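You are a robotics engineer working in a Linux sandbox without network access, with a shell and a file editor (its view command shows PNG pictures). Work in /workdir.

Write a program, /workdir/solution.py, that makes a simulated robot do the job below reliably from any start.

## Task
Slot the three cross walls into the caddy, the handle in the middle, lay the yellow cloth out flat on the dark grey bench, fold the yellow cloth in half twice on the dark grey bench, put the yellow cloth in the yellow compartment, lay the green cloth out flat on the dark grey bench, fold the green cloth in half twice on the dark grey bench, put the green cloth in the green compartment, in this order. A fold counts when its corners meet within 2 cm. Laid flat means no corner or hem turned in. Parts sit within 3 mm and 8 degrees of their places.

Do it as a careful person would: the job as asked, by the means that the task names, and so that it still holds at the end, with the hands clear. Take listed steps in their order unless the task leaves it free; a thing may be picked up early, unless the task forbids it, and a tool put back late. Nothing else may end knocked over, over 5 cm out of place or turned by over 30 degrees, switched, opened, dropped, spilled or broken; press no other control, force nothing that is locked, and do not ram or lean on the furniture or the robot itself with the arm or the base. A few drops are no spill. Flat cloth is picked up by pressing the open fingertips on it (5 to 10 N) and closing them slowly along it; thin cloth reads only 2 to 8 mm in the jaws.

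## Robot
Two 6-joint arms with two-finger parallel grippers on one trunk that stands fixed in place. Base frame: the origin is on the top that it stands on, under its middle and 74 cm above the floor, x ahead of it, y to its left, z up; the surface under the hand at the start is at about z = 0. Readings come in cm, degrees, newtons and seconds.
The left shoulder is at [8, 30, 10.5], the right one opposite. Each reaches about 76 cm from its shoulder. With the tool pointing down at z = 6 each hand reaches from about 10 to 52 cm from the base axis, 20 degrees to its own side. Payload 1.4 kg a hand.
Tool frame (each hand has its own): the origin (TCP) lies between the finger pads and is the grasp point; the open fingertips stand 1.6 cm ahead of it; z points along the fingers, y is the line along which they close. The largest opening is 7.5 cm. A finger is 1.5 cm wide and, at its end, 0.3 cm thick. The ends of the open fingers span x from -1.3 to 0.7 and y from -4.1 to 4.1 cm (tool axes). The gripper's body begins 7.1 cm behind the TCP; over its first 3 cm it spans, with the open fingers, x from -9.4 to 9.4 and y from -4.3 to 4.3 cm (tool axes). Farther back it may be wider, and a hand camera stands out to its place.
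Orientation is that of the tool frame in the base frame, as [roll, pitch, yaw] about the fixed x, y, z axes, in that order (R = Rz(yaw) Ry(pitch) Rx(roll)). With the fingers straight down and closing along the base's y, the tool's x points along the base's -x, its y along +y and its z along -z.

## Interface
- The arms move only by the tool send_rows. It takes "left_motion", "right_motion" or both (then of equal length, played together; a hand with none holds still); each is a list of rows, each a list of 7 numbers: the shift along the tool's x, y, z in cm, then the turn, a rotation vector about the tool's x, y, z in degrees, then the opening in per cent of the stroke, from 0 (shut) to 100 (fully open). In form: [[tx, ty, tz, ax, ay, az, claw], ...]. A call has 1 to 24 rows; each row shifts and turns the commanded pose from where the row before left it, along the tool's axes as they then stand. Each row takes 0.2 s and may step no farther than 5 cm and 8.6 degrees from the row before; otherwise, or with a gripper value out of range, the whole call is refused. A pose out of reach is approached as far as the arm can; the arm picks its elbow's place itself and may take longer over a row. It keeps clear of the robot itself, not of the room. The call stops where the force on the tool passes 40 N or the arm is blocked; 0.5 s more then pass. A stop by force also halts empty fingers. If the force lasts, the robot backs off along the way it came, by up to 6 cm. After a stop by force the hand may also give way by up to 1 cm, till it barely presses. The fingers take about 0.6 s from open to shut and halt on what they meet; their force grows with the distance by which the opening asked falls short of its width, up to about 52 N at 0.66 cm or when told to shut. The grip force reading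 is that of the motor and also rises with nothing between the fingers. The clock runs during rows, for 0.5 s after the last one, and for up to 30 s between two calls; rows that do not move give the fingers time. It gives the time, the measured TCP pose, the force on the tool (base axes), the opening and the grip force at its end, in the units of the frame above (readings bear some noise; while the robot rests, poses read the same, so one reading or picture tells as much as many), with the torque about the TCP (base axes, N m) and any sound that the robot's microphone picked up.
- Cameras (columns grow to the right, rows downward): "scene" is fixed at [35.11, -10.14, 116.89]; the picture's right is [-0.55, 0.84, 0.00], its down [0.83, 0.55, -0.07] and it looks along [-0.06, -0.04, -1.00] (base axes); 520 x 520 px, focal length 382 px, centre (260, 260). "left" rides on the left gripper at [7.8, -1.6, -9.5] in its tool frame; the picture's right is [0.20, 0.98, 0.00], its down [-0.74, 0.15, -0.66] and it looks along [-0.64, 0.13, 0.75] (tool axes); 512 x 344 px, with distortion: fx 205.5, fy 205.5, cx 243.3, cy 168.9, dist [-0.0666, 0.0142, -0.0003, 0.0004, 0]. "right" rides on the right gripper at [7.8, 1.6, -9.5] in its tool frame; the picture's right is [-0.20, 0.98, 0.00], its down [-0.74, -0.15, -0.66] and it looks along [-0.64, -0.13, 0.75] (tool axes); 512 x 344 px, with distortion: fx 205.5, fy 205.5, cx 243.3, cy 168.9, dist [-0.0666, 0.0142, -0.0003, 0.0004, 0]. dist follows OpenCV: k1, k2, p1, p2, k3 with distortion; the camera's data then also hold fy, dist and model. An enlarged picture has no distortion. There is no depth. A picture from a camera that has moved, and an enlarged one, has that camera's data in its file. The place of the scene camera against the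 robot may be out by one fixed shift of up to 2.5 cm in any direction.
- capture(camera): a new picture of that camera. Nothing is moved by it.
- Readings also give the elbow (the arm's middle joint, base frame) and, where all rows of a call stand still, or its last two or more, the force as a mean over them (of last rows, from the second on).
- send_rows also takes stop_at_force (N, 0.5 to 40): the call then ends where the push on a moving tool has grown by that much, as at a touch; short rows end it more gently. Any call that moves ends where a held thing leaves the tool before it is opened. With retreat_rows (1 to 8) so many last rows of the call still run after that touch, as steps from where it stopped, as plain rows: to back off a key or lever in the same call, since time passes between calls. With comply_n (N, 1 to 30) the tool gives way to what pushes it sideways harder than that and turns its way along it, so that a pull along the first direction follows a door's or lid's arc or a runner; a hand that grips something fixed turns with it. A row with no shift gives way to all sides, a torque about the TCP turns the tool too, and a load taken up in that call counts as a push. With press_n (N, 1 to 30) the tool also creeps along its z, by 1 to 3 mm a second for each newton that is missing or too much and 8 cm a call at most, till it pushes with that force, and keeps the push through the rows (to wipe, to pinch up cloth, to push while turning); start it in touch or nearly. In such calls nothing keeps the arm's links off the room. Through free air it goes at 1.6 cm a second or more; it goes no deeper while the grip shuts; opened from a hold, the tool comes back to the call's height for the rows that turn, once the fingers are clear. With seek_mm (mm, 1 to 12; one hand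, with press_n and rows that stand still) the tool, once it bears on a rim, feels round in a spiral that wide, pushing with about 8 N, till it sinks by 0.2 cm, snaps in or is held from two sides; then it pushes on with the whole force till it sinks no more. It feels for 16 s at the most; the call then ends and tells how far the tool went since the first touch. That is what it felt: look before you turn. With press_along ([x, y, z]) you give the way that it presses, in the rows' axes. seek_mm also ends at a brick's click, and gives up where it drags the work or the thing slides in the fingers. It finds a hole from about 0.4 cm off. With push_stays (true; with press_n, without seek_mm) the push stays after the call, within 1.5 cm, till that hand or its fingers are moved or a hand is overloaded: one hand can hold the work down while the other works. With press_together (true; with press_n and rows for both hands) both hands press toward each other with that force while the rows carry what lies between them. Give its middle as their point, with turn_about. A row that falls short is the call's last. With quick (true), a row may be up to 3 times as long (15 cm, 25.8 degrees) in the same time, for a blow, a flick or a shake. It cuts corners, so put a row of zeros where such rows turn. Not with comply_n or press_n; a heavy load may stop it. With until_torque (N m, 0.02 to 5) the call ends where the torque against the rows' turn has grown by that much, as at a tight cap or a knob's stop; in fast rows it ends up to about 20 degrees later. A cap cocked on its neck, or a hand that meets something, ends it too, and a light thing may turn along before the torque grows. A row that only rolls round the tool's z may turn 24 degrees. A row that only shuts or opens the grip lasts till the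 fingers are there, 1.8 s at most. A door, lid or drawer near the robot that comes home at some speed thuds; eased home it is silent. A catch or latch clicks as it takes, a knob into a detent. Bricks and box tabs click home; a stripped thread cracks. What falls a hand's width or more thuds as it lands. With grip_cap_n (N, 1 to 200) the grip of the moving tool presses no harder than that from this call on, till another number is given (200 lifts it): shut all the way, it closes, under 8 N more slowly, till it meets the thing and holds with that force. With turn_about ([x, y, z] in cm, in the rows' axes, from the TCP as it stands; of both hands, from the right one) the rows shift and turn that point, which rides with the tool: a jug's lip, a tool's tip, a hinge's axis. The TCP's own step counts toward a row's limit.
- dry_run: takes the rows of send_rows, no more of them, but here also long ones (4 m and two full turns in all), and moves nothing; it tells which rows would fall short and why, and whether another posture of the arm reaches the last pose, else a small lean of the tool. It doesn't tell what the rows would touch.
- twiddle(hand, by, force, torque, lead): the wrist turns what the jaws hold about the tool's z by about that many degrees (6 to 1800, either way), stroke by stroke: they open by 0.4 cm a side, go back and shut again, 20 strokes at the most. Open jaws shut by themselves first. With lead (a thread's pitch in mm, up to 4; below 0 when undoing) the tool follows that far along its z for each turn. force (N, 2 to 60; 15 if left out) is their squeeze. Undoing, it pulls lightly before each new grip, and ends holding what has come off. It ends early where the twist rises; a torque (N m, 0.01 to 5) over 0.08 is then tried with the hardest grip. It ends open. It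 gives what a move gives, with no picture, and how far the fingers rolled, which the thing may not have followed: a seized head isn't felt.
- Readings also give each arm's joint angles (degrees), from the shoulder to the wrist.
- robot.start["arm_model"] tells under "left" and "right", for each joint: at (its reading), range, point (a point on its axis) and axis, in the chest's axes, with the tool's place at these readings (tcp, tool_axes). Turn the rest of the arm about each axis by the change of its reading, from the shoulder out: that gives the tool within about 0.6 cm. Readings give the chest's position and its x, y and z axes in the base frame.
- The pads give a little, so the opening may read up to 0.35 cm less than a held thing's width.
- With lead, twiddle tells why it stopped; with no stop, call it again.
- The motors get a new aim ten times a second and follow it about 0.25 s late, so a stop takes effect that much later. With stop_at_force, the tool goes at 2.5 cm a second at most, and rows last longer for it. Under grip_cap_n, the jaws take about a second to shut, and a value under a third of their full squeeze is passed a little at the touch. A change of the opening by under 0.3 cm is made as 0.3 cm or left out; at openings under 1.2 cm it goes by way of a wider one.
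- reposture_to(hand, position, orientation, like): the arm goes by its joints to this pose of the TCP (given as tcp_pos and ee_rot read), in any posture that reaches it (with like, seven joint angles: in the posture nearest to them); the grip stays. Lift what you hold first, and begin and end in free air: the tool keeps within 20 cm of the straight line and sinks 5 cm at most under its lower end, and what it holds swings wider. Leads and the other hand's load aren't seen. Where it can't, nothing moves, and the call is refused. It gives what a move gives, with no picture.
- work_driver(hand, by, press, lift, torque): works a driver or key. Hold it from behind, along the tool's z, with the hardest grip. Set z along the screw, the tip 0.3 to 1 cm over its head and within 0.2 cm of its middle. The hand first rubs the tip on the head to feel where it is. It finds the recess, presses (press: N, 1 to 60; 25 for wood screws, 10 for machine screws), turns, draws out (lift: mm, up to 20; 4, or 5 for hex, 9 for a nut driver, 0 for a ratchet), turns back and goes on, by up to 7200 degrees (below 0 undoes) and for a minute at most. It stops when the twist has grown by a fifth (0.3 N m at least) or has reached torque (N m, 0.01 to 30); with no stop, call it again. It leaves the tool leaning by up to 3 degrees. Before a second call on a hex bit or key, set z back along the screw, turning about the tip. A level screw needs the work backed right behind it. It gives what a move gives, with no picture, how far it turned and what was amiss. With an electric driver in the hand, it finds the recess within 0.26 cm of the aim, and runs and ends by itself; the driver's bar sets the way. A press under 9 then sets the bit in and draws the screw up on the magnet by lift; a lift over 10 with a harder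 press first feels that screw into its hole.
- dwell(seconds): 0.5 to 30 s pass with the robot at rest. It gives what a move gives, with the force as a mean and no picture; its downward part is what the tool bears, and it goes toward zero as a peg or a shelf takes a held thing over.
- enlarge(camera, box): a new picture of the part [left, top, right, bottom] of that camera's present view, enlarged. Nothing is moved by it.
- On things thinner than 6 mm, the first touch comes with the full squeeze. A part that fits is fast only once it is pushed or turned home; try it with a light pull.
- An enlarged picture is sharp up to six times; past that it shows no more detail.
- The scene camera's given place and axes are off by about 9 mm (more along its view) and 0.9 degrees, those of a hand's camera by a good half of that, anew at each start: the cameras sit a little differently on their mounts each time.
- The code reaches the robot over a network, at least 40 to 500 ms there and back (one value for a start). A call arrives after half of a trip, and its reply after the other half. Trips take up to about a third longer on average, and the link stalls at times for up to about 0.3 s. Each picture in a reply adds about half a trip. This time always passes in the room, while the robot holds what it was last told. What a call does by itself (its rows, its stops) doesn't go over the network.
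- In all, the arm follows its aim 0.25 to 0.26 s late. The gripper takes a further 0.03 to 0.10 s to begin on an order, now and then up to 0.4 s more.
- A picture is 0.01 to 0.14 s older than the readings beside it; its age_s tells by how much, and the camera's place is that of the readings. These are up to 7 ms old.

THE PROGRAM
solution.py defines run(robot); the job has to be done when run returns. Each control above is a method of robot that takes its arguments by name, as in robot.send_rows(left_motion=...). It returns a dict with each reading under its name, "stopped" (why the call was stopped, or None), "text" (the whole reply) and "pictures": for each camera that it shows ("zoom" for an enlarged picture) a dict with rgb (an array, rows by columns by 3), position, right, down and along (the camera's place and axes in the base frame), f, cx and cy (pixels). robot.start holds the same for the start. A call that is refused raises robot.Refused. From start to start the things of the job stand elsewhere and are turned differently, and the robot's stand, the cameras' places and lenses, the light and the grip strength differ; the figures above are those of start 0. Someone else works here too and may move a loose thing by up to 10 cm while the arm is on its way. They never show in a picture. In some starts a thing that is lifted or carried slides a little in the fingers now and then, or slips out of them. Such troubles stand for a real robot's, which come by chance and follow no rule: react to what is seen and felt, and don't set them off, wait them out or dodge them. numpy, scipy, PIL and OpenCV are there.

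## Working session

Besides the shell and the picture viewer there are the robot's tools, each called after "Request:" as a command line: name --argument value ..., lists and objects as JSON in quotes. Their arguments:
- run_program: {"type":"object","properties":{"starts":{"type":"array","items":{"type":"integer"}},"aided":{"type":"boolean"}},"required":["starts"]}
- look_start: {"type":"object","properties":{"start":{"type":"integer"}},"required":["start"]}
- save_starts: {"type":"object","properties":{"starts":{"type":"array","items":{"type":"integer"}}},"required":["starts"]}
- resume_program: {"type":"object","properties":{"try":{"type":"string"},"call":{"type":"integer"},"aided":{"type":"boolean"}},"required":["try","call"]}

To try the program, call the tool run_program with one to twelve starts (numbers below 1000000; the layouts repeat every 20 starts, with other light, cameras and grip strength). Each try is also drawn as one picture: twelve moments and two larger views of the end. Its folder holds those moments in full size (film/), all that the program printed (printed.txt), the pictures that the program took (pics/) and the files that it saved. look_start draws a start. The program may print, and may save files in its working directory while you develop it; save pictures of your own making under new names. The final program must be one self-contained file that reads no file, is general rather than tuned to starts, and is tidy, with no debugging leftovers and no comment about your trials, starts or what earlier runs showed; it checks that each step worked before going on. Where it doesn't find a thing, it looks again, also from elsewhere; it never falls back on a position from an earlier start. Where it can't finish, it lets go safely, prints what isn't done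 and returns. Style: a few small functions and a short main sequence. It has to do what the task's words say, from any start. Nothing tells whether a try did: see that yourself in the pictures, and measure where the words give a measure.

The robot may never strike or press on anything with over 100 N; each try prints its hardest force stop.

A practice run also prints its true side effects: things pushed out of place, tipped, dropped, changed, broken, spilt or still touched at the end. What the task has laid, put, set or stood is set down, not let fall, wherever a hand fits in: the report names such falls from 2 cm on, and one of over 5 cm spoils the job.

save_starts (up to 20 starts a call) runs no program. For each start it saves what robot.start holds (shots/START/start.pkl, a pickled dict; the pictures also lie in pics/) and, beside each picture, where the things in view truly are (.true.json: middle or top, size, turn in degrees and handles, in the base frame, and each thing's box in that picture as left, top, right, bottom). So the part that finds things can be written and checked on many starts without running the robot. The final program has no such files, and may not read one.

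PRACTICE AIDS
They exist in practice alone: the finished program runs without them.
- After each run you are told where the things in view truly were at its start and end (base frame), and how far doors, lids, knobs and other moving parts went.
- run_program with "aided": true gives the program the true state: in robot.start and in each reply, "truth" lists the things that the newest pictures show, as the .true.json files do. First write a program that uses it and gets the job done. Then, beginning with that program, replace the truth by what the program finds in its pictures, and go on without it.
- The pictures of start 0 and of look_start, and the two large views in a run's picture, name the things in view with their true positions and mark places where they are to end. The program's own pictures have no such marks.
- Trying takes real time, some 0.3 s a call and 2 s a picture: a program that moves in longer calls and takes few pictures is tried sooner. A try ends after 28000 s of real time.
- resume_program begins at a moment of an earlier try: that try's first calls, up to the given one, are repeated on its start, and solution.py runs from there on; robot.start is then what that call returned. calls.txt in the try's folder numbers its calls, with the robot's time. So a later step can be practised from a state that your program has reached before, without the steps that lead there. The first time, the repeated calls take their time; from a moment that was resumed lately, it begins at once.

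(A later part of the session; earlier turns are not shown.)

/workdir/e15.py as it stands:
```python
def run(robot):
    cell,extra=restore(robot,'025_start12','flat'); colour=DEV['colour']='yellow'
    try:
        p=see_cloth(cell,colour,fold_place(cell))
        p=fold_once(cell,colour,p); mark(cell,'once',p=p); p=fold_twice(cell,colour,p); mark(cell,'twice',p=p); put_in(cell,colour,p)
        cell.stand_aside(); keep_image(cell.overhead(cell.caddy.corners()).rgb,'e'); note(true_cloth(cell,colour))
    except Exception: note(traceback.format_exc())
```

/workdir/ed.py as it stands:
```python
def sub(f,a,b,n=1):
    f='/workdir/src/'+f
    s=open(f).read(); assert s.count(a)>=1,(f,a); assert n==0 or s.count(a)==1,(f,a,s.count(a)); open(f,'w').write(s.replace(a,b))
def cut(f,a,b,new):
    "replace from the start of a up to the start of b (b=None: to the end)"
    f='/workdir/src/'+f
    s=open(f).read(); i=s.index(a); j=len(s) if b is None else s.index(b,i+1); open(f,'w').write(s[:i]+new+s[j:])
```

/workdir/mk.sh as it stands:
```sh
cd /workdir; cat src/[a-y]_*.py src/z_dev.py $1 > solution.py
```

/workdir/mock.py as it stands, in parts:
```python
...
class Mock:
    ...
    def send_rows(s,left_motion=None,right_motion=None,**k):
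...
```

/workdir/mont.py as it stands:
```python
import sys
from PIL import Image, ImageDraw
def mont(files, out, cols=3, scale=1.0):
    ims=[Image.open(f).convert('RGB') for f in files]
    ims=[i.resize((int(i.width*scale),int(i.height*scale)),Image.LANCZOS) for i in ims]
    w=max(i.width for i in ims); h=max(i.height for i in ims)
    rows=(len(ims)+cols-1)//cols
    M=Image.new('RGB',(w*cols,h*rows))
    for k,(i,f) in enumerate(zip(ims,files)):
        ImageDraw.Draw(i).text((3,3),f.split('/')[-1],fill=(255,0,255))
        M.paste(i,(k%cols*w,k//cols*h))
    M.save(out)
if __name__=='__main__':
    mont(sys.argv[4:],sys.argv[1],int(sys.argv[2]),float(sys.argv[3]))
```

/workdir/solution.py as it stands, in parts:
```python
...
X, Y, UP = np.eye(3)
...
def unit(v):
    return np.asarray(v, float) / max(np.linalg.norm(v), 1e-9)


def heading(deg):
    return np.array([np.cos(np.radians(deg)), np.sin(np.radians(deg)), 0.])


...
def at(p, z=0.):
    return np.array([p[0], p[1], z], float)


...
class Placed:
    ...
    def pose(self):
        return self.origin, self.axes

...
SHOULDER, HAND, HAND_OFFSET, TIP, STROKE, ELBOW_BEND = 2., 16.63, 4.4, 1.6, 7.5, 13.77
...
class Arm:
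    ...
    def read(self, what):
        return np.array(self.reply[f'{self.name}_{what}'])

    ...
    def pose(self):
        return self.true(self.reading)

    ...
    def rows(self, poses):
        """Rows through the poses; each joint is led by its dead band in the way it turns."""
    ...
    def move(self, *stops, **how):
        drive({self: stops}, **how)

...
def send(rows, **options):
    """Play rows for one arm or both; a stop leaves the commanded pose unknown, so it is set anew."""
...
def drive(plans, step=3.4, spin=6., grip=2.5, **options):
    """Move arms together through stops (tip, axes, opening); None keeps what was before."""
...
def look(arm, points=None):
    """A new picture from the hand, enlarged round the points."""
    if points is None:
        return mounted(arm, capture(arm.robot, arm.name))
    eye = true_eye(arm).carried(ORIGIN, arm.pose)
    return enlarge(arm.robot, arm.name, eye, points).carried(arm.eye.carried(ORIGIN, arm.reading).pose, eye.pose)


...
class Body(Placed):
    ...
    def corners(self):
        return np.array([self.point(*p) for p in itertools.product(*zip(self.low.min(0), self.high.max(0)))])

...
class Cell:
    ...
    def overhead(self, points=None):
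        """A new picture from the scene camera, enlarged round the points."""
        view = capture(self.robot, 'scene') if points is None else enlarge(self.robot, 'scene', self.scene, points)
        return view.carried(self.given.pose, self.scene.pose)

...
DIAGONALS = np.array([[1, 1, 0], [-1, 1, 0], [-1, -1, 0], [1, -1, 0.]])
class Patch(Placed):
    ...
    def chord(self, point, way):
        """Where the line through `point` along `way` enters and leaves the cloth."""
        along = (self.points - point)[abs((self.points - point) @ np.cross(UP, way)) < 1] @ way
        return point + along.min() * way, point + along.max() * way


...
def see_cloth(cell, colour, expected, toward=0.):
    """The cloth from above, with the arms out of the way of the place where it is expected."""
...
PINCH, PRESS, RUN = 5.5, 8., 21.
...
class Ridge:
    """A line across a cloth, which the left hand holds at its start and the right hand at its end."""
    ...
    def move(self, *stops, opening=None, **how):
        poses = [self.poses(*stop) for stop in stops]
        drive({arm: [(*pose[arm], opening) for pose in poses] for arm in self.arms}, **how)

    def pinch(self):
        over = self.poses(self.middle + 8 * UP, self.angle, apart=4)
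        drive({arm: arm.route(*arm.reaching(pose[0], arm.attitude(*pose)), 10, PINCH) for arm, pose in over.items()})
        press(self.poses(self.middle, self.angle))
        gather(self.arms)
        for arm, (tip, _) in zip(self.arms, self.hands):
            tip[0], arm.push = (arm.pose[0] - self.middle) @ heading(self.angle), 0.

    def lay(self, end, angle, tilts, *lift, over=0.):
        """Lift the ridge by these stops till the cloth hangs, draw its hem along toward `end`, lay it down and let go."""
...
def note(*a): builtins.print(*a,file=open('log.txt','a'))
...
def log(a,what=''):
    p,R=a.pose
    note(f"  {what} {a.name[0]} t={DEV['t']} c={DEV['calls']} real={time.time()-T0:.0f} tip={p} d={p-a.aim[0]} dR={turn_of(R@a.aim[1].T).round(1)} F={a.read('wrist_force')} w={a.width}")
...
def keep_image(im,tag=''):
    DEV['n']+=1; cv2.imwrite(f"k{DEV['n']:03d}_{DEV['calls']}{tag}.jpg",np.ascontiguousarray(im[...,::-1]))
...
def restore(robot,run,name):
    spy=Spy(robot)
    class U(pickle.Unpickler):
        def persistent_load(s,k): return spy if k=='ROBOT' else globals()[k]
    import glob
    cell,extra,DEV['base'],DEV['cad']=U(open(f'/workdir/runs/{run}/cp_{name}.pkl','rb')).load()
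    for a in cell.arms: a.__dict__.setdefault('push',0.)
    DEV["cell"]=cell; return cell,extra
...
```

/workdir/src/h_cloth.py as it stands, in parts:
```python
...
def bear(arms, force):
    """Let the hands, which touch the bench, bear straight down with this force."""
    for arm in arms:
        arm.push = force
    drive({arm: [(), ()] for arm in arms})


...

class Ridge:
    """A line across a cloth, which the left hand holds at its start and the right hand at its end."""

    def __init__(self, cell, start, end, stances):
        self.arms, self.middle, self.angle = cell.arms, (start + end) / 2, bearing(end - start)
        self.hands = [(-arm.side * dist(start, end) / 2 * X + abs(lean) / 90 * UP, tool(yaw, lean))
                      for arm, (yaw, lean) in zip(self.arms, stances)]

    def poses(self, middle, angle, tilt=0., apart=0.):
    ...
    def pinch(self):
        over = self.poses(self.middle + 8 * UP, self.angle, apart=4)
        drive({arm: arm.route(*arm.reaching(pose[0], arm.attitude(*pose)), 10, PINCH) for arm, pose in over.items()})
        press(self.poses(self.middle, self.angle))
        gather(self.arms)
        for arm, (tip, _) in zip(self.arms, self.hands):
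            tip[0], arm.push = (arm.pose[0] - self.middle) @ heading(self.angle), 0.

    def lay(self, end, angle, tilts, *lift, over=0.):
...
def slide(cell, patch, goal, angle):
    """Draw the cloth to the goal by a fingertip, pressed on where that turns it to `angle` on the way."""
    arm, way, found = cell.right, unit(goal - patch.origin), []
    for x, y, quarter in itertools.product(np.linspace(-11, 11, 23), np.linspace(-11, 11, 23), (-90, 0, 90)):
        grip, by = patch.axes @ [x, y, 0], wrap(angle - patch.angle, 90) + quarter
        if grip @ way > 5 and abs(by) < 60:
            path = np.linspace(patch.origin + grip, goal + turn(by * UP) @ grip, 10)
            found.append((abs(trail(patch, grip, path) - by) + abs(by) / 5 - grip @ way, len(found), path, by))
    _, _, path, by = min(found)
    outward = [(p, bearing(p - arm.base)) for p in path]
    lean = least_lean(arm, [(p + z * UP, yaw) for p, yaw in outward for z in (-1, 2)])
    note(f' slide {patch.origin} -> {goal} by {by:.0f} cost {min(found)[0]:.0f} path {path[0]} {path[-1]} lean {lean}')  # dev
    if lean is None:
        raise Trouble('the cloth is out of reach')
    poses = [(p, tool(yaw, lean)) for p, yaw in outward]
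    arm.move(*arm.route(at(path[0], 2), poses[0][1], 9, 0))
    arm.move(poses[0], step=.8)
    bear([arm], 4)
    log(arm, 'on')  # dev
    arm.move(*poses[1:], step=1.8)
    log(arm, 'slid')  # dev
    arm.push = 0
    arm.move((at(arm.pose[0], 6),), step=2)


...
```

```bash
cd /workdir; cut -c1-200 runs/032_start12/log.txt; python3 mont.py v/m.png 4 .75 runs/032_start12/k*.jpg
```

```text
  see yellow at [ 32.52 -23.37] -4.0 size [28.69 28.46] area 754 TRUE open 1.0 top 0.6 d [27.7 27.8 27.8 28.2 39.1 39.7] corners [ 46.  -38.8   0.1] [ 47.8 -11.1   0.1] [19.6 -9.1  0.1] [ 18.4 -36.9  
 fold once [33.83 -9.37  0.  ] [ 32.12 -37.2    0.  ] lean 10
  touch l t=313.5 c=8 real=12 tip=[ 33.67 -11.29   0.42] d=[-0.04  0.07  0.31] dR=[0.2 0.2 0.2] F=[ 3.9 -5.4  1.3] w=5.5
  touch r t=313.5 c=8 real=12 tip=[ 32.08 -35.19   0.35] d=[-0.16  0.01  0.24] dR=[-0.   0.2  0.1] F=[-1.1  1.   1.9] w=5.4
  level 0.02 push 8.0 l t=314.7 c=9 real=14 tip=[ 33.63 -11.3    0.03] d=[-0.08  0.06 -0.08] dR=[0.  0.2 0.1] F=[ 4.2 -5.1  8.1] w=5.5
  level -0.24 push 8.0 r t=314.7 c=9 real=14 tip=[ 32.13 -35.18   0.17] d=[-0.12  0.01  0.06] dR=[0.1 0.  0.1] F=[1.1 0.2 9.1] w=5.4
  level 0.02 push 8.0 l t=315.8 c=10 real=16 tip=[ 33.63 -11.3    0.03] d=[-0.08  0.06 -0.08] dR=[0.  0.2 0.1] F=[ 4.2 -5.1  8.1] w=5.5
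  level 0.00 push 8.0 r t=315.8 c=10 real=16 tip=[ 32.1  -35.19   0.15] d=[-0.15  0.01  0.07] dR=[ 0.  -0.5  0.1] F=[-1.2 -0.1  8. ] w=5.4
  pinched l t=320.7 c=12 real=25 tip=[ 33.55 -11.17   0.01] d=[-0.16  0.19 -0.1 ] dR=[0.1 0.3 0.1] F=[ 0.3 -0.2  5.1] w=0.2
  pinched r t=320.7 c=12 real=25 tip=[ 32.19 -35.2    0.16] d=[-0.06 -0.    0.08] dR=[ 0.1 -0.1  0.2] F=[-3.  -0.2  8.1] w=0.2
  hung l t=326.3 c=13 real=40 tip=[ 51.89 -20.66  14.79] d=[-0.2   0.26 -0.28] dR=[0.5 0.9 0.2] F=[-5.1  5.7 -1.8] w=0.2
  hung r t=326.3 c=14 real=41 tip=[ 38.04 -40.63  15.11] d=[-0.24  0.01  0.04] dR=[-0.1  1.   0.6] F=[-0.1 -0.6  1.5] w=0.2
   hung TRUE open 0.18 top 16.2 d [ 0.9  2.5 27.4 27.7 28.1 28.4] corners [ 38.  -44.2   3.7] [ 53.8 -20.9   3.7] [ 52.2 -19.6   2.3] [ 38.  -43.4   3.4]
  laid l t=332.9 c=16 real=56 tip=[34.74 -8.88  0.89] d=[-0.19  0.03 -0.22] dR=[ 0.   0.3 -0.1] F=[ 3.6 -4.3 -0.7] w=0.2
  laid r t=332.9 c=17 real=57 tip=[ 21.52 -28.67   1.66] d=[ 0.39 -0.04  0.56] dR=[-0.3 -0.7  0.3] F=[-0.1 -0.7  2.6] w=0.2
   laid TRUE open 0.51 top 2.9 d [ 0.1  0.8 27.8 27.9 28.2 28.2] corners [ 30.  -38.1   0.2] [ 45.9 -14.9   0.2] [ 45.9 -14.8   0.1] [ 29.6 -37.4   0.1]
  see yellow at [ 32.62 -22.17] -34.5 size [14.75 28.83] area 384 TRUE open 0.55 top 1.4 d [ 0.1  0.8 27.8 27.9 28.2 28.2] corners [ 30.  -38.1   0.2] [ 45.9 -14.9   0.2] [ 45.9 -14.8   0.1] [ 29.6 -3
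## once call 179 t=345.4
 fold twice [ 26.87 -18.71   0.  ] [ 38.38 -26.63   0.  ]
  touch l t=356.6 c=28 real=90 tip=[ 27.9  -19.35   0.64] d=[-0.05  0.1   0.31] dR=[ 0.  0. -0.] F=[ 0.1 -0.5  2.1] w=5.49
  touch r t=356.6 c=28 real=90 tip=[ 36.65 -25.43   0.81] d=[ 0.16 -0.1   0.59] dR=[-0.2 -0.3 -0.1] F=[ 0.5 -0.9  2.1] w=5.5
Traceback (most recent call last):
  File "solution.py", line 1265, in run
    p=fold_once(cell,colour,p); mark(cell,'once',p=p); p=fold_twice(cell,colour,p); mark(cell,'twice',p=p); put_in(cell,colour,p)
                                                         ~~~~~~~~~~^^^^^^^^^^^^^^^
  File "solution.py", line 1171, in fold_twice
    ridge.pinch()
    ~~~~~~~~~~~^^
  File "solution.py", line 1082, in pinch
    press(self.poses(self.middle, self.angle))
    ~~~~~^^^^^^^^^^^^^^^^^^^^^^^^^^^^^^^^^^^^^
  File "solution.py", line 1034, in press
    bear(spots, PRESS)
    ~~~~^^^^^^^^^^^^^^
  File "solution.py", line 1025, in bear
    drive({arm: [(), ()] for arm in arms})
    ~~~~~^^^^^^^^^^^^^^^^^^^^^^^^^^^^^^^^^
  File "solution.py", line 292, in drive
    send({arm: arm.rows(paths[arm][1:]) for arm in plans}, **options)
    ~~~~^^^^^^^^^^^^^^^^^^^^^^^^^^^^^^^^^^^^^^^^^^^^^^^^^^^^^^^^^^^^^
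  File "solution.py", line 264, in send
    reply = arms[0].robot.send_rows(**{a.name + '_motion': rows[a][i:i + 24] for a in arms}, **options)
  File "solution.py", line 1201, in f
    r=getattr(s.r,k)(**kw); s.see(r)
Refused: row 1 steps farther than a row can; nothing moved
```

```bash
cd /workdir; PYTHONPATH=. python3 - <<'E'
from ed import *
sub('h_cloth.py','''    for arm in arms:
        arm.push = force
    drive({arm: [(), ()] for arm in arms})
''','''    rows = {arm: [] for arm in arms}
    for arm in arms:
        for arm.push in np.linspace(arm.push, force, 5)[1:]:
            rows[arm] += arm.rows([(*arm.aim, arm.opening)])
    send(rows)
''')
sub('h_cloth.py',"""            tip[0], arm.push = (arm.pose[0] - self.middle) @ heading(self.angle), 0.
""","""            tip[0] = (arm.pose[0] - self.middle) @ heading(self.angle)
        bear(self.arms, 0)
""")
sub('h_cloth.py',"""    arm.push = 0
""","""    bear([arm], 0)
""")
E
sed -i "s/restore(robot,'025_start12','flat')/restore(robot,'032_start12','once')/; s/p=see_cloth(cell,colour,fold_place(cell))/p=extra['p']/; s/p=fold_once(cell,colour,p); mark(cell,'once',p=p); //" e15.py; cat e15.py; bash mk.sh e15.py; python3 -m py_compile solution.py && echo ok; sed -n 177,181p runs/032_start12/calls.txt | cut -c1-100
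```

```text
def run(robot):
    cell,extra=restore(robot,'032_start12','once'); colour=DEV['colour']='yellow'
    try:
        p=extra['p']
        p=fold_twice(cell,colour,p); mark(cell,'twice',p=p); put_in(cell,colour,p)
        cell.stand_aside(); keep_image(cell.overhead(cell.caddy.corners()).rgb,'e'); note(true_cloth(cell,colour))
    except Exception: note(traceback.format_exc())
ok
177 343.9 s send_rows
178 345.4 s send_rows
179 345.7 s enlarge
180 350.5 s send_rows
181 352.2 s send_rows
```

Request:
resume_program --try "032_start12" --call 179 --aided true

```text
start 12: the program ran to its end; ended at 454 s after 45 calls; force stops 0; side effects: none; picture: runs/033_start12/film.png
truly, at the start (base frame, cm): end wall middle [31.0, -28.2, 2.3], turned -157.0 degrees; handle wall middle [29.8, -25.2, 3.6], turned -157.0 degrees; end wall middle [28.6, -22.3, 2.3], turned -157.0 degrees; yellow cloth middle [34.8, -60.8, 0.1], its own corners [[50.5, -73.8, 0.1], [48.0, -45.9, 0.1], [19.7, -48.5, 0.1], [22.5, -75.9, 0.3]], 100% lying open; dark grey bench top [13.5, -29.0, 0.0], turned 90.0 degrees; yellow compartment top [35.4, 5.5, 0.5], turned 90.0 degrees; green cloth middle [12.9, -63.9, 1.2], its own corners [[7.0, -74.7, 0.2], [21.0, -71.8, 0.1], [21.6, -55.2, 0.1], [2.6, -53.2, 0.1]], 43% lying open; green compartment top [16.6, 5.5, 0.5], turned 90.0 degrees; wall rest middle [29.8, -25.2, 0.8], turned 113.0 degrees; cloth caddy middle [26.0, 5.5, 2.0], turned 90.0 degrees
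truly, at the end (base frame, cm): end wall middle [44.8, 5.8, 2.3], turned -90.0 degrees; handle wall middle [26.0, 5.7, 3.6], turned -90.0 degrees; end wall middle [7.2, 5.7, 2.3], turned -90.0 degrees; yellow cloth middle [33.9, 5.8, 1.2], its own corners [[39.7, 0.4, 0.6], [39.6, -2.3, 0.7], [40.1, -2.4, 0.6], [40.3, 0.7, 0.6]], 28% lying open; dark grey bench top [13.5, -29.0, 0.0], turned 90.0 degrees; yellow compartment top [35.4, 5.7, 0.5], turned 90.0 degrees; green cloth middle [13.0, -63.8, 1.2], its own corners [[7.0, -74.7, 0.2], [21.1, -72.0, 0.1], [21.4, -54.3, 0.1], [2.5, -53.1, 0.1]], 45% lying open; green compartment top [16.6, 5.6, 0.5], turned 90.0 degrees; cloth caddy middle [26.0, 5.6, 2.0], turned 90.0 degrees; wall rest middle [11.2, -12.0, 0.8], turned 104.0 degrees
```

```bash
cd /workdir; cut -c1-200 runs/033_start12/log.txt; python3 mont.py v/m.png 4 .75 runs/033_start12/k*.jpg
```

```text
 fold twice [ 26.87 -18.71   0.  ] [ 38.38 -26.63   0.  ]
  touch l t=356.5 c=5 real=97 tip=[ 27.95 -19.26   0.5 ] d=[0.01 0.18 0.17] dR=[0.2 0.1 0.1] F=[-0.9 -0.1  2.2] w=5.49
  touch r t=356.5 c=5 real=97 tip=[ 36.6  -25.41   0.85] d=[ 0.12 -0.08  0.63] dR=[ 0.  -0.5 -0.2] F=[ 0.4 -0.7  1.5] w=5.5
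  level 0.22 push 8.0 l t=358.1 c=6 real=102 tip=[ 27.8  -19.28   0.09] d=[-0.14  0.17 -0.25] dR=[ 0.3  0.6 -0.1] F=[-1.   2.6  9.6] w=5.47
  level 0.24 push 8.0 r t=358.1 c=6 real=102 tip=[ 36.87 -25.49   0.31] d=[ 0.39 -0.17  0.09] dR=[-0.4 -0.9 -0. ] F=[1.3 0.  9.5] w=5.5
  level -0.05 push 8.0 l t=359.2 c=7 real=104 tip=[ 27.78 -19.33   0.15] d=[-0.17  0.12 -0.16] dR=[ 0.9  0.3 -0.1] F=[ 0.6 -4.5 12.5] w=5.49
  level 0.05 push 8.0 r t=359.2 c=7 real=104 tip=[ 36.88 -25.51   0.29] d=[ 0.39 -0.18  0.1 ] dR=[-0.1 -1.4 -0.2] F=[-3.9  1.   7.5] w=5.5
  pinched l t=367.9 c=9 real=141 tip=[ 28.05 -19.19   0.13] d=[ 0.1   0.26 -0.17] dR=[0.4 0.2 0.2] F=[-0.7  0.   8.5] w=0.45
  pinched r t=367.9 c=9 real=141 tip=[ 36.73 -25.73   0.26] d=[ 0.25 -0.4   0.07] dR=[-0.8 -0.8 -0.1] F=[-4.  -1.8  6.8] w=0.36
  hung l t=375.1 c=11 real=171 tip=[ 48.19 -15.05  16.09] d=[ 0.34 -0.94  0.8 ] dR=[-2.5 -0.7  0.3] F=[-4.   3.2 -2. ] w=0.17
  hung r t=375.1 c=12 real=174 tip=[ 47.59 -24.96  15.54] d=[-0.31  0.01  0.35] dR=[0.1 0.2 1.1] F=[0.8 0.  1. ] w=0.36
   hung TRUE open 0.11 top 17.5 d [0.7 0.9 2.2 2.3 2.7 2.8] corners [ 46.7 -26.1   3.2] [ 49.4 -26.1   4.1] [ 49.4 -26.3   3.2] [ 47.3 -25.8   3.3]
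  laid l t=381.9 c=14 real=200 tip=[ 27.3  -14.45   1.86] d=[ 0.41 -0.34  0.55] dR=[-0.9 -0.9  0.2] F=[ 1.8 -4.1  1.2] w=0.17
  laid r t=381.9 c=15 real=202 tip=[ 27.11 -25.02   1.77] d=[ 0.19 -0.04  0.56] dR=[ 0.3 -0.5  0.1] F=[2.6 0.2 0.6] w=0.36
   laid TRUE open 0.26 top 3.6 d [0.9 1.2 1.8 1.8 2.5 2.7] corners [ 37.8 -24.3   0.1] [ 39.4 -25.1   0.3] [ 39.7 -25.9   0.1] [ 38.7 -23.5   0.1]
  see yellow at [ 32.9  -19.18] 3.6 size [15.2  14.09] area 190 TRUE open 0.27 top 3.5 d [0.8 1.2 1.9 2.  2.6 2.8] corners [ 37.8 -24.3   0.1] [ 39.4 -25.3   0.2] [ 39.7 -26.    0.1] [ 38.7 -23.5   0.
## twice call 199 t=392.3
 put in [ 26.25 -19.97   0.  ] -83.22371782311994 -> [29.71  5.67  0.5 ] -89.51814187048342
  touch l t=407.4 c=26 real=248 tip=[ 25.66 -14.23   0.5 ] d=[0.07 0.18 0.26] dR=[-0.1  0.   0. ] F=[ 0.6 -0.3  1.1] w=5.51
  touch r t=407.4 c=26 real=248 tip=[ 26.99 -25.5    0.93] d=[0.08 0.03 0.52] dR=[ 0.4  0.1 -0.2] F=[0.5 0.  1.4] w=5.53
  level -0.16 push 8.0 l t=409.0 c=27 real=255 tip=[ 25.59 -14.06   0.04] d=[ 0.01  0.34 -0.2 ] dR=[ 0.4  0.  -0.3] F=[-1.3 -0.2  8.7] w=5.5
  level 0.06 push 8.0 r t=409.0 c=27 real=255 tip=[ 27.06 -25.58   0.47] d=[ 0.15 -0.05  0.06] dR=[ 0.1 -0.2 -0.1] F=[-0.5  0.9  5.5] w=5.51
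  level 0.13 push 8.0 l t=410.1 c=28 real=260 tip=[ 25.41 -14.16   0.05] d=[-0.18  0.24 -0.17] dR=[ 0.7  0.1 -0.5] F=[ 1.7 -3.3 10.7] w=5.5
  level 0.06 push 8.0 r t=410.1 c=28 real=260 tip=[ 27.06 -25.58   0.47] d=[ 0.15 -0.05  0.06] dR=[ 0.1 -0.2 -0.1] F=[-0.5  0.9  5.5] w=5.51
  level 0.02 push 8.0 l t=411.2 c=29 real=265 tip=[ 25.56 -14.07  -0.  ] d=[-0.03  0.34 -0.19] dR=[ 0.7 -0.4 -0.2] F=[-1.9  1.  10.1] w=5.51
  level 0.06 push 8.0 r t=411.2 c=29 real=265 tip=[ 27.06 -25.58   0.47] d=[ 0.15 -0.05  0.06] dR=[ 0.1 -0.2 -0.1] F=[-0.5  0.9  5.5] w=5.51
  pinched l t=420.8 c=31 real=329 tip=[ 26.01 -13.94   0.06] d=[ 0.43  0.46 -0.12] dR=[ 1.  -0.8 -0.2] F=[-1.6  2.7  7. ] w=0.44
  pinched r t=420.8 c=31 real=329 tip=[ 27.37 -25.41   0.49] d=[0.46 0.12 0.07] dR=[ 0.5 -1.   0. ] F=[ 0.3 -1.   7.7] w=0.27
  hung l t=432.1 c=34 real=379 tip=[49.92 11.91 17.38] d=[-0.65  0.05 -0.35] dR=[ 0.1  1.6 -0.3] F=[ 4.7 -1.9  2.4] w=0.39
  hung r t=432.1 c=35 real=381 tip=[50.21  0.22 18.4 ] d=[-0.4  -0.09  0.52] dR=[-0.3  0.7  0.5] F=[2.6 1.1 1.3] w=0.26
   hung TRUE open 0.09 top 20.8 d [0.8 0.8 2.8 3.1 3.6 3.9] corners [50.5  0.9  6.8] [52.5 -1.6  8.9] [52.3 -1.8  8.2] [50.9  0.4  7.2]
  laid l t=440.0 c=38 real=411 tip=[29.81 11.54  2.06] d=[ 0.18 -0.15  0.31] dR=[-0.5 -0.1 -0.2] F=[ 3.3 -2.9  1.2] w=0.39
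  laid r t=440.0 c=39 real=413 tip=[29.94  0.18  2.43] d=[0.24 0.04 0.52] dR=[ 0.2 -0.5  0.5] F=[ 2.6  3.1 -0.1] w=0.26
   laid TRUE open 0.25 top 5.2 d [0.6 0.7 2.7 2.8 3.1 3.1] corners [39.4  0.6  0.6] [39.2 -2.1  0.7] [39.8 -2.2  0.6] [40.   0.9  0.6]
TRUE open 0.28 top 4.0 d [0.5 0.7 2.7 2.8 3.1 3.1] corners [39.4  0.6  0.6] [39.3 -2.1  0.7] [39.8 -2.2  0.6] [40.   0.9  0.6]
```

View /workdir/v/m.png

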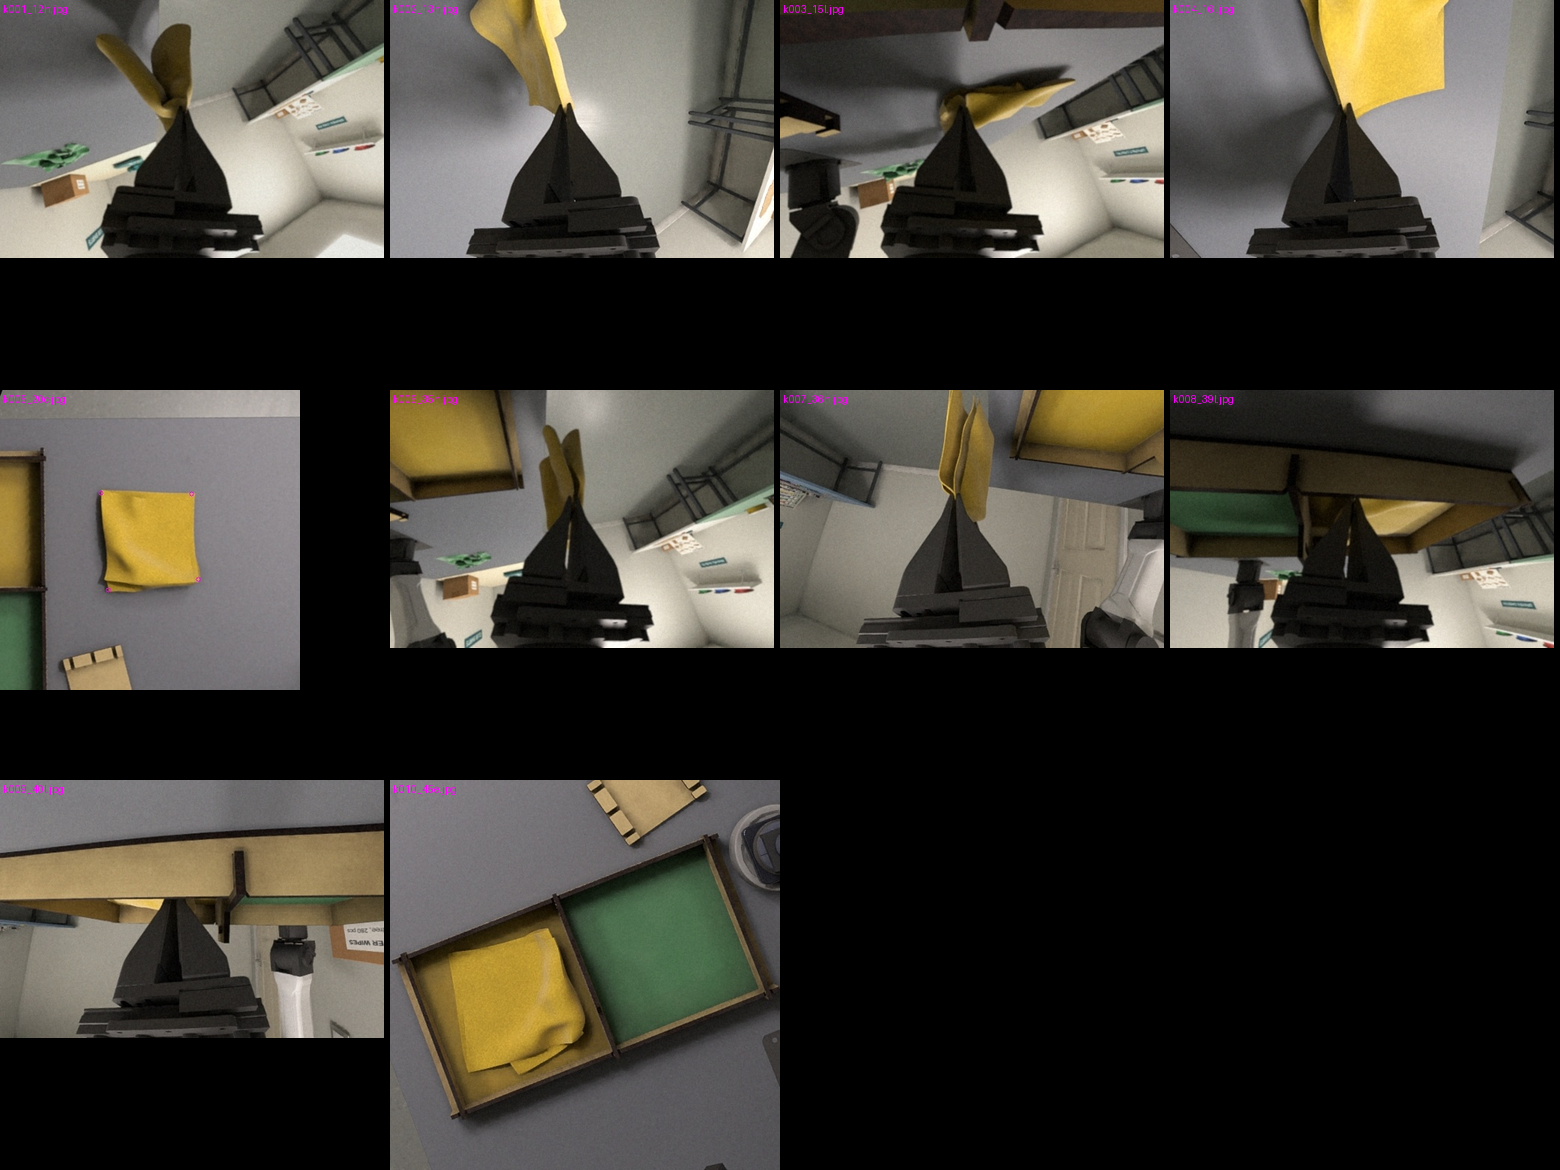

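```bash
cd /workdir; cat > e16.py <<'E'
def shot(arm,tag):
    p=arm.pose[0]; keep_image(look(arm,np.array([p+3.5*d+z*UP for d in DIAGONALS for z in (-1,2)])).rgb,tag)
def gather(arms):
    for ws in ([PINCH],np.linspace(PINCH,3.5,5)[1:],np.linspace(3.5,1.3,5)[1:],[0]):
        rows=[[0,0,.011*(-1)**i,0,0,0,100*w/STROKE] for i,w in enumerate(ws)]
        reply=arms[0].robot.send_rows(**{arm.name+'_motion':rows for arm in arms})
        for arm in arms: arm.reply,arm.opening=reply,0; log(arm,'g')
        shot(arms[0],'g')
def run(robot):
    global PINCH
    cell,extra=restore(robot,'032_start12','once'); colour=DEV['colour']='yellow'
    try:
        patch=extra['p']; PINCH=7.
        a, b = patch.corners[[0, 3]]
        across = np.cross(unit(a - b), UP)
        start, end = patch.chord((a + b) / 2, across)
        ridge = Ridge(cell, start + 2. * across, end - 2.1 * across, [(0, 30), (0, -20)])
        place = at([cell.right.base[0] + 21, cell.caddy.origin[1] - 25])
        ridge.pinch()
        for z in (2.5,6,10):
            ridge.move((ridge.middle+z*UP,ridge.angle),step=1.5); shot(cell.left,'u'); log(cell.left,f'up {z}'); log(cell.right,f'up {z}')
        ridge.middle=ridge.middle+7.5*UP
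        ridge.lay(place, -90, (28, 20), (ridge.middle + [2, 3, 7.5], ridge.angle - 30, 15))
        see_cloth(cell, colour, patch.origin)
    except Exception: note(traceback.format_exc())
E
bash mk.sh e16.py; python3 -m py_compile solution.py && echo ok
```

```text
ok
```

Request:
resume_program --try "032_start12" --call 179 --aided true

```text
start 12: the program ran to its end; ended at 381 s after 22 calls; force stops 0; side effects: yellow cloth is still touched; picture: runs/034_start12/film.png
truly, at the start (base frame, cm): end wall middle [31.0, -28.2, 2.3], turned -157.0 degrees; handle wall middle [29.8, -25.2, 3.6], turned -157.0 degrees; end wall middle [28.6, -22.3, 2.3], turned -157.0 degrees; yellow cloth middle [34.8, -60.8, 0.1], its own corners [[50.5, -73.8, 0.1], [48.0, -45.9, 0.1], [19.7, -48.5, 0.1], [22.5, -75.9, 0.3]], 100% lying open; dark grey bench top [13.5, -29.0, 0.0], turned 90.0 degrees; yellow compartment top [35.4, 5.5, 0.5], turned 90.0 degrees; green cloth middle [12.9, -63.9, 1.2], its own corners [[7.0, -74.7, 0.2], [21.0, -71.8, 0.1], [21.6, -55.2, 0.1], [2.6, -53.2, 0.1]], 43% lying open; green compartment top [16.6, 5.5, 0.5], turned 90.0 degrees; wall rest middle [29.8, -25.2, 0.8], turned 113.0 degrees; cloth caddy middle [26.0, 5.5, 2.0], turned 90.0 degrees
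truly, at the end (base frame, cm): end wall middle [44.8, 5.8, 2.3], turned -90.0 degrees; handle wall middle [26.0, 5.7, 3.6], turned -90.0 degrees; end wall middle [7.2, 5.7, 2.3], turned -90.0 degrees; yellow cloth middle [33.4, -22.8, 2.6], its own corners [[34.5, -34.5, 0.1], [43.8, -18.4, 0.2], [44.2, -19.3, 0.1], [34.7, -33.5, 0.1]], 35% lying open; dark grey bench top [13.5, -29.0, 0.0], turned 90.0 degrees; yellow compartment top [35.4, 5.7, 0.5], turned 90.0 degrees; green cloth middle [13.0, -63.8, 1.2], its own corners [[7.0, -74.7, 0.2], [21.1, -72.0, 0.1], [21.4, -54.3, 0.1], [2.5, -53.1, 0.1]], 45% lying open; wall rest middle [11.2, -12.0, 0.8], turned 104.0 degrees; cloth caddy middle [26.0, 5.6, 2.0], turned 90.0 degrees
```

```bash
cd /workdir; grep -v level runs/034_start12/log.txt | cut -c1-200; python3 mont.py v/m.png 4 .75 runs/034_start12/k*.jpg
```

```text
  touch l t=356.6 c=5 real=18 tip=[ 28.62 -19.81   0.91] d=[0.09 0.03 0.58] dR=[0.  0.  0.2] F=[-0.7 -0.1  2.5] w=6.98
  touch r t=356.6 c=5 real=18 tip=[ 36.67 -25.57   0.82] d=[ 0.03 -0.12  0.6 ] dR=[-0.1 -0.3 -0.1] F=[-0.3 -0.6  1.4] w=6.99
  g l t=361.4 c=9 real=33 tip=[ 28.23 -19.84   0.11] d=[-0.29  0.   -0.16] dR=[ 0.5  0.4 -0.2] F=[-1.2  1.8  8.2] w=6.97
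  g r t=361.4 c=9 real=33 tip=[ 37.04 -25.66   0.24] d=[ 0.39 -0.22  0.04] dR=[-0.2 -1.4 -0.2] F=[-2.8 -0.4  7.5] w=6.99
  g l t=364.7 c=11 real=44 tip=[ 28.29 -19.82   0.13] d=[-0.23  0.02 -0.15] dR=[ 0.5  0.3 -0. ] F=[ 1.2 -0.5  8.8] w=3.54
  g r t=364.7 c=11 real=44 tip=[ 37.06 -25.62   0.22] d=[ 0.41 -0.18  0.03] dR=[-0.3 -1.1 -0.1] F=[-3.6 -1.2  6.9] w=3.52
   STOP 13 stopped in row 4 (left hand): the held thing left the tool; the commanded pose is now the measured one
  g l t=367.6 c=13 real=54 tip=[ 28.46 -20.06   0.41] d=[-0.07 -0.21  0.13] dR=[-0.1 -0.2  0. ] F=[-0.1 -0.6  3.1] w=1.26
  g r t=367.6 c=13 real=54 tip=[ 36.92 -25.57   0.4 ] d=[ 0.27 -0.12  0.2 ] dR=[ 0.  -0.7 -0.1] F=[0.1 0.7 2.1] w=1.2
  g l t=374.0 c=15 real=73 tip=[ 28.51 -20.11   0.45] d=[-0.01 -0.27  0.17] dR=[-0.3 -0.3  0. ] F=[ 0.3 -1.9  1.7] w=0.23
  g r t=374.0 c=15 real=73 tip=[ 36.89 -25.58   0.43] d=[ 0.24 -0.14  0.23] dR=[ 0.1 -0.6 -0.2] F=[0.2 0.7 1. ] w=0.35
  up 2.5 l t=377.4 c=19 real=93 tip=[ 29.47 -22.2    5.48] d=[ 0.83 -2.28  2.65] dR=[-6.9 -2.8  0.1] F=[ 0.2  0.6 -1.9] w=0.23
  up 2.5 r t=377.4 c=19 real=93 tip=[ 36.48 -25.42   5.25] d=[-0.39  0.18  2.53] dR=[ 2.3  0.5 -0.6] F=[-0.4  0.2 -0.9] w=0.35
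   TEXT 20 ['right hand out of reach, approached as far as the arm can: row 1 (row 1: joint 4 at its end (1 is at the shoulder); short by 0.5 cm and 0.0 degrees)']
Traceback (most recent call last):
  File "solution.py", line 1284, in run
    ridge.move((ridge.middle+z*UP,ridge.angle),step=1.5); shot(cell.left,'u'); log(cell.left,f'up {z}'); log(cell.right,f'up {z}')
    ~~~~~~~~~~^^^^^^^^^^^^^^^^^^^^^^^^^^^^^^^^^^^^^^^^^^
  File "solution.py", line 1079, in move
    drive({arm: [(*pose[arm], opening) for pose in poses] for arm in self.arms}, **how)
    ~~~~~^^^^^^^^^^^^^^^^^^^^^^^^^^^^^^^^^^^^^^^^^^^^^^^^^^^^^^^^^^^^^^^^^^^^^^^^^^^^^^
  File "solution.py", line 292, in drive
    send({arm: arm.rows(paths[arm][1:]) for arm in plans}, **options)
    ~~~~^^^^^^^^^^^^^^^^^^^^^^^^^^^^^^^^^^^^^^^^^^^^^^^^^^^^^^^^^^^^^
  File "solution.py", line 272, in send
    raise (Slipped if 'left the tool' in why else Stopped)(why)
<run_path>.Stopped: a pose was out of reach
```

View /workdir/v/m.png

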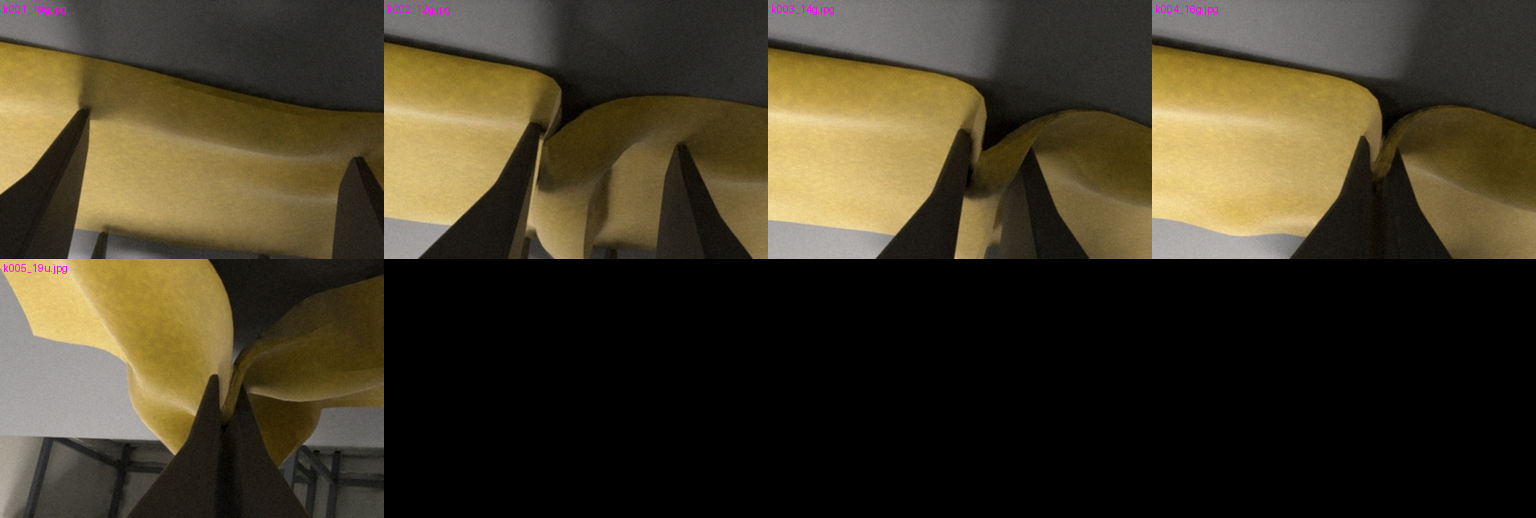

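```bash
cd /workdir; PYTHONPATH=. python3 - <<'E'
from ed import *
cut('h_cloth.py',"def gather(arms):","class Ridge:",'''def gather(arms):
    """Shut the fingers slowly along the bench."""
    send({arm: [[0] * 6 + [100 * opening / STROKE] for opening in (*np.linspace(PINCH, 1.3, 7)[1:], 0)] for arm in arms})
    for arm in arms:
        arm.opening = 0
        log(arm, 'pinched')  # dev


''')
s=open('e16.py').read()
s=s.replace("rows=[[0,0,.011*(-1)**i,0,0,0,100*w/STROKE]","rows=[[0,0,0,0,0,0,100*w/STROKE]").replace("for ws in ([PINCH],np","for ws in (np")
s=s.replace("shot(cell.left,'u');","shot(cell.left,'u'); keep_image(cell.overhead(ridge.middle+12*DIAGONALS).rgb) if 0 else 0;")
open('e16.py','w').write(s)
E
bash mk.sh e16.py; python3 -m py_compile solution.py && echo ok
```

```text
ok
```

Request:
resume_program --try "032_start12" --call 179 --aided true

```text
start 12: the program ran to its end; ended at 378 s after 24 calls; force stops 0; side effects: yellow cloth is still touched; picture: runs/035_start12/film.png
truly, at the start (base frame, cm): end wall middle [31.0, -28.2, 2.3], turned -157.0 degrees; handle wall middle [29.8, -25.2, 3.6], turned -157.0 degrees; end wall middle [28.6, -22.3, 2.3], turned -157.0 degrees; yellow cloth middle [34.8, -60.8, 0.1], its own corners [[50.5, -73.8, 0.1], [48.0, -45.9, 0.1], [19.7, -48.5, 0.1], [22.5, -75.9, 0.3]], 100% lying open; dark grey bench top [13.5, -29.0, 0.0], turned 90.0 degrees; yellow compartment top [35.4, 5.5, 0.5], turned 90.0 degrees; green cloth middle [12.9, -63.9, 1.2], its own corners [[7.0, -74.7, 0.2], [21.0, -71.8, 0.1], [21.6, -55.2, 0.1], [2.6, -53.2, 0.1]], 43% lying open; green compartment top [16.6, 5.5, 0.5], turned 90.0 degrees; wall rest middle [29.8, -25.2, 0.8], turned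 113.0 degrees; cloth caddy middle [26.0, 5.5, 2.0], turned 90.0 degrees
truly, at the end (base frame, cm): end wall middle [44.8, 5.8, 2.3], turned -90.0 degrees; handle wall middle [26.0, 5.7, 3.6], turned -90.0 degrees; end wall middle [7.2, 5.7, 2.3], turned -90.0 degrees; yellow cloth middle [33.1, -22.9, 5.4], its own corners [[36.2, -31.7, 0.1], [40.1, -24.5, 0.1], [40.2, -24.9, 0.2], [36.7, -29.9, 0.1]], 20% lying open; dark grey bench top [13.5, -29.0, 0.0], turned 90.0 degrees; yellow compartment top [35.4, 5.7, 0.5], turned 90.0 degrees; green cloth middle [13.0, -63.8, 1.2], its own corners [[7.0, -74.7, 0.2], [21.1, -72.0, 0.1], [21.4, -54.3, 0.1], [2.5, -53.1, 0.1]], 45% lying open; wall rest middle [11.2, -12.0, 0.8], turned 104.0 degrees; cloth caddy middle [26.0, 5.6, 2.0], turned 90.0 degrees
```

```bash
cd /workdir; grep -v level runs/035_start12/log.txt | cut -c1-200; python3 mont.py v/m.png 4 .75 runs/035_start12/k*.jpg
```

```text
  touch l t=356.4 c=5 real=12 tip=[ 28.47 -19.78   0.75] d=[-0.05  0.06  0.42] dR=[-0.   0.1  0.2] F=[-0.1  0.   2.1] w=6.98
  touch r t=356.4 c=5 real=12 tip=[ 36.89 -25.49   0.85] d=[ 0.24 -0.04  0.63] dR=[-0.1 -0.3 -0.3] F=[0.  0.7 1.7] w=6.99
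  g l t=365.5 c=11 real=30 tip=[ 28.42 -19.53   0.15] d=[-0.1   0.32 -0.07] dR=[0.6 1.  0.2] F=[ 0.7 -3.2 10.6] w=3.54
  g r t=365.5 c=11 real=31 tip=[ 37.28 -25.84   0.24] d=[ 0.64 -0.4   0.13] dR=[ 0.1 -1.3 -0. ] F=[3.8 1.1 9.2] w=3.55
  g l t=367.9 c=13 real=37 tip=[ 28.48 -19.49   0.15] d=[-0.04  0.36 -0.06] dR=[0.6 0.9 0.2] F=[ 0.4 -2.7  9.8] w=1.23
  g r t=367.9 c=13 real=37 tip=[ 37.25 -25.82   0.24] d=[ 0.61 -0.38  0.13] dR=[ 0.1 -1.3 -0. ] F=[3.3 0.5 9.2] w=1.3
  g l t=369.9 c=15 real=43 tip=[ 28.55 -19.39   0.15] d=[ 0.03  0.45 -0.07] dR=[0.7 0.6 0.4] F=[ 0.1 -2.6 11. ] w=0.23
  g r t=369.9 c=15 real=43 tip=[ 37.31 -25.72   0.24] d=[ 0.66 -0.28  0.14] dR=[ 0.4 -1.5 -0.1] F=[ 3.5 -0.1  7.7] w=0.22
  up 2.5 l t=373.4 c=19 real=57 tip=[ 28.7  -19.84   2.99] d=[ 0.37 -0.12  0.16] dR=[-0.9 -0.4  0.5] F=[ 1.2 -0.7 -2.1] w=0.23
  up 2.5 r t=373.4 c=19 real=57 tip=[ 37.38 -25.88   2.98] d=[ 0.15 -0.04  0.26] dR=[ 0.2  0.  -0.1] F=[ 0.8 -0.5 -1.5] w=0.22
  up 6 l t=375.3 c=21 real=64 tip=[ 28.6  -20.     7.56] d=[ 0.27 -0.29  1.22] dR=[-2.  -0.9  0.3] F=[-1.1  5.3 -3.1] w=0.23
  up 6 r t=375.3 c=21 real=64 tip=[ 37.23 -26.03   6.69] d=[ 0.01 -0.19  0.47] dR=[-0.   0.2 -0.2] F=[ 0.   0.9 -1.6] w=0.22
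   TEXT 22 ['left hand out of reach, approached as far as the arm can: row 3 (row 3: the arm would meet the other arm; short by 0.9 cm and 0.0 degrees)']
Traceback (most recent call last):
  File "solution.py", line 1282, in run
    ridge.move((ridge.middle+z*UP,ridge.angle),step=1.5); shot(cell.left,'u'); keep_image(cell.overhead(ridge.middle+12*DIAGONALS).rgb) if 0 else 0; log(cell.left,f'up {z}'); log(cell.right,f'up {z}')
    ~~~~~~~~~~^^^^^^^^^^^^^^^^^^^^^^^^^^^^^^^^^^^^^^^^^^
  File "solution.py", line 1077, in move
    drive({arm: [(*pose[arm], opening) for pose in poses] for arm in self.arms}, **how)
    ~~~~~^^^^^^^^^^^^^^^^^^^^^^^^^^^^^^^^^^^^^^^^^^^^^^^^^^^^^^^^^^^^^^^^^^^^^^^^^^^^^^
  File "solution.py", line 292, in drive
    send({arm: arm.rows(paths[arm][1:]) for arm in plans}, **options)
    ~~~~^^^^^^^^^^^^^^^^^^^^^^^^^^^^^^^^^^^^^^^^^^^^^^^^^^^^^^^^^^^^^
  File "solution.py", line 272, in send
    raise (Slipped if 'left the tool' in why else Stopped)(why)
<run_path>.Stopped: a pose was out of reach
```

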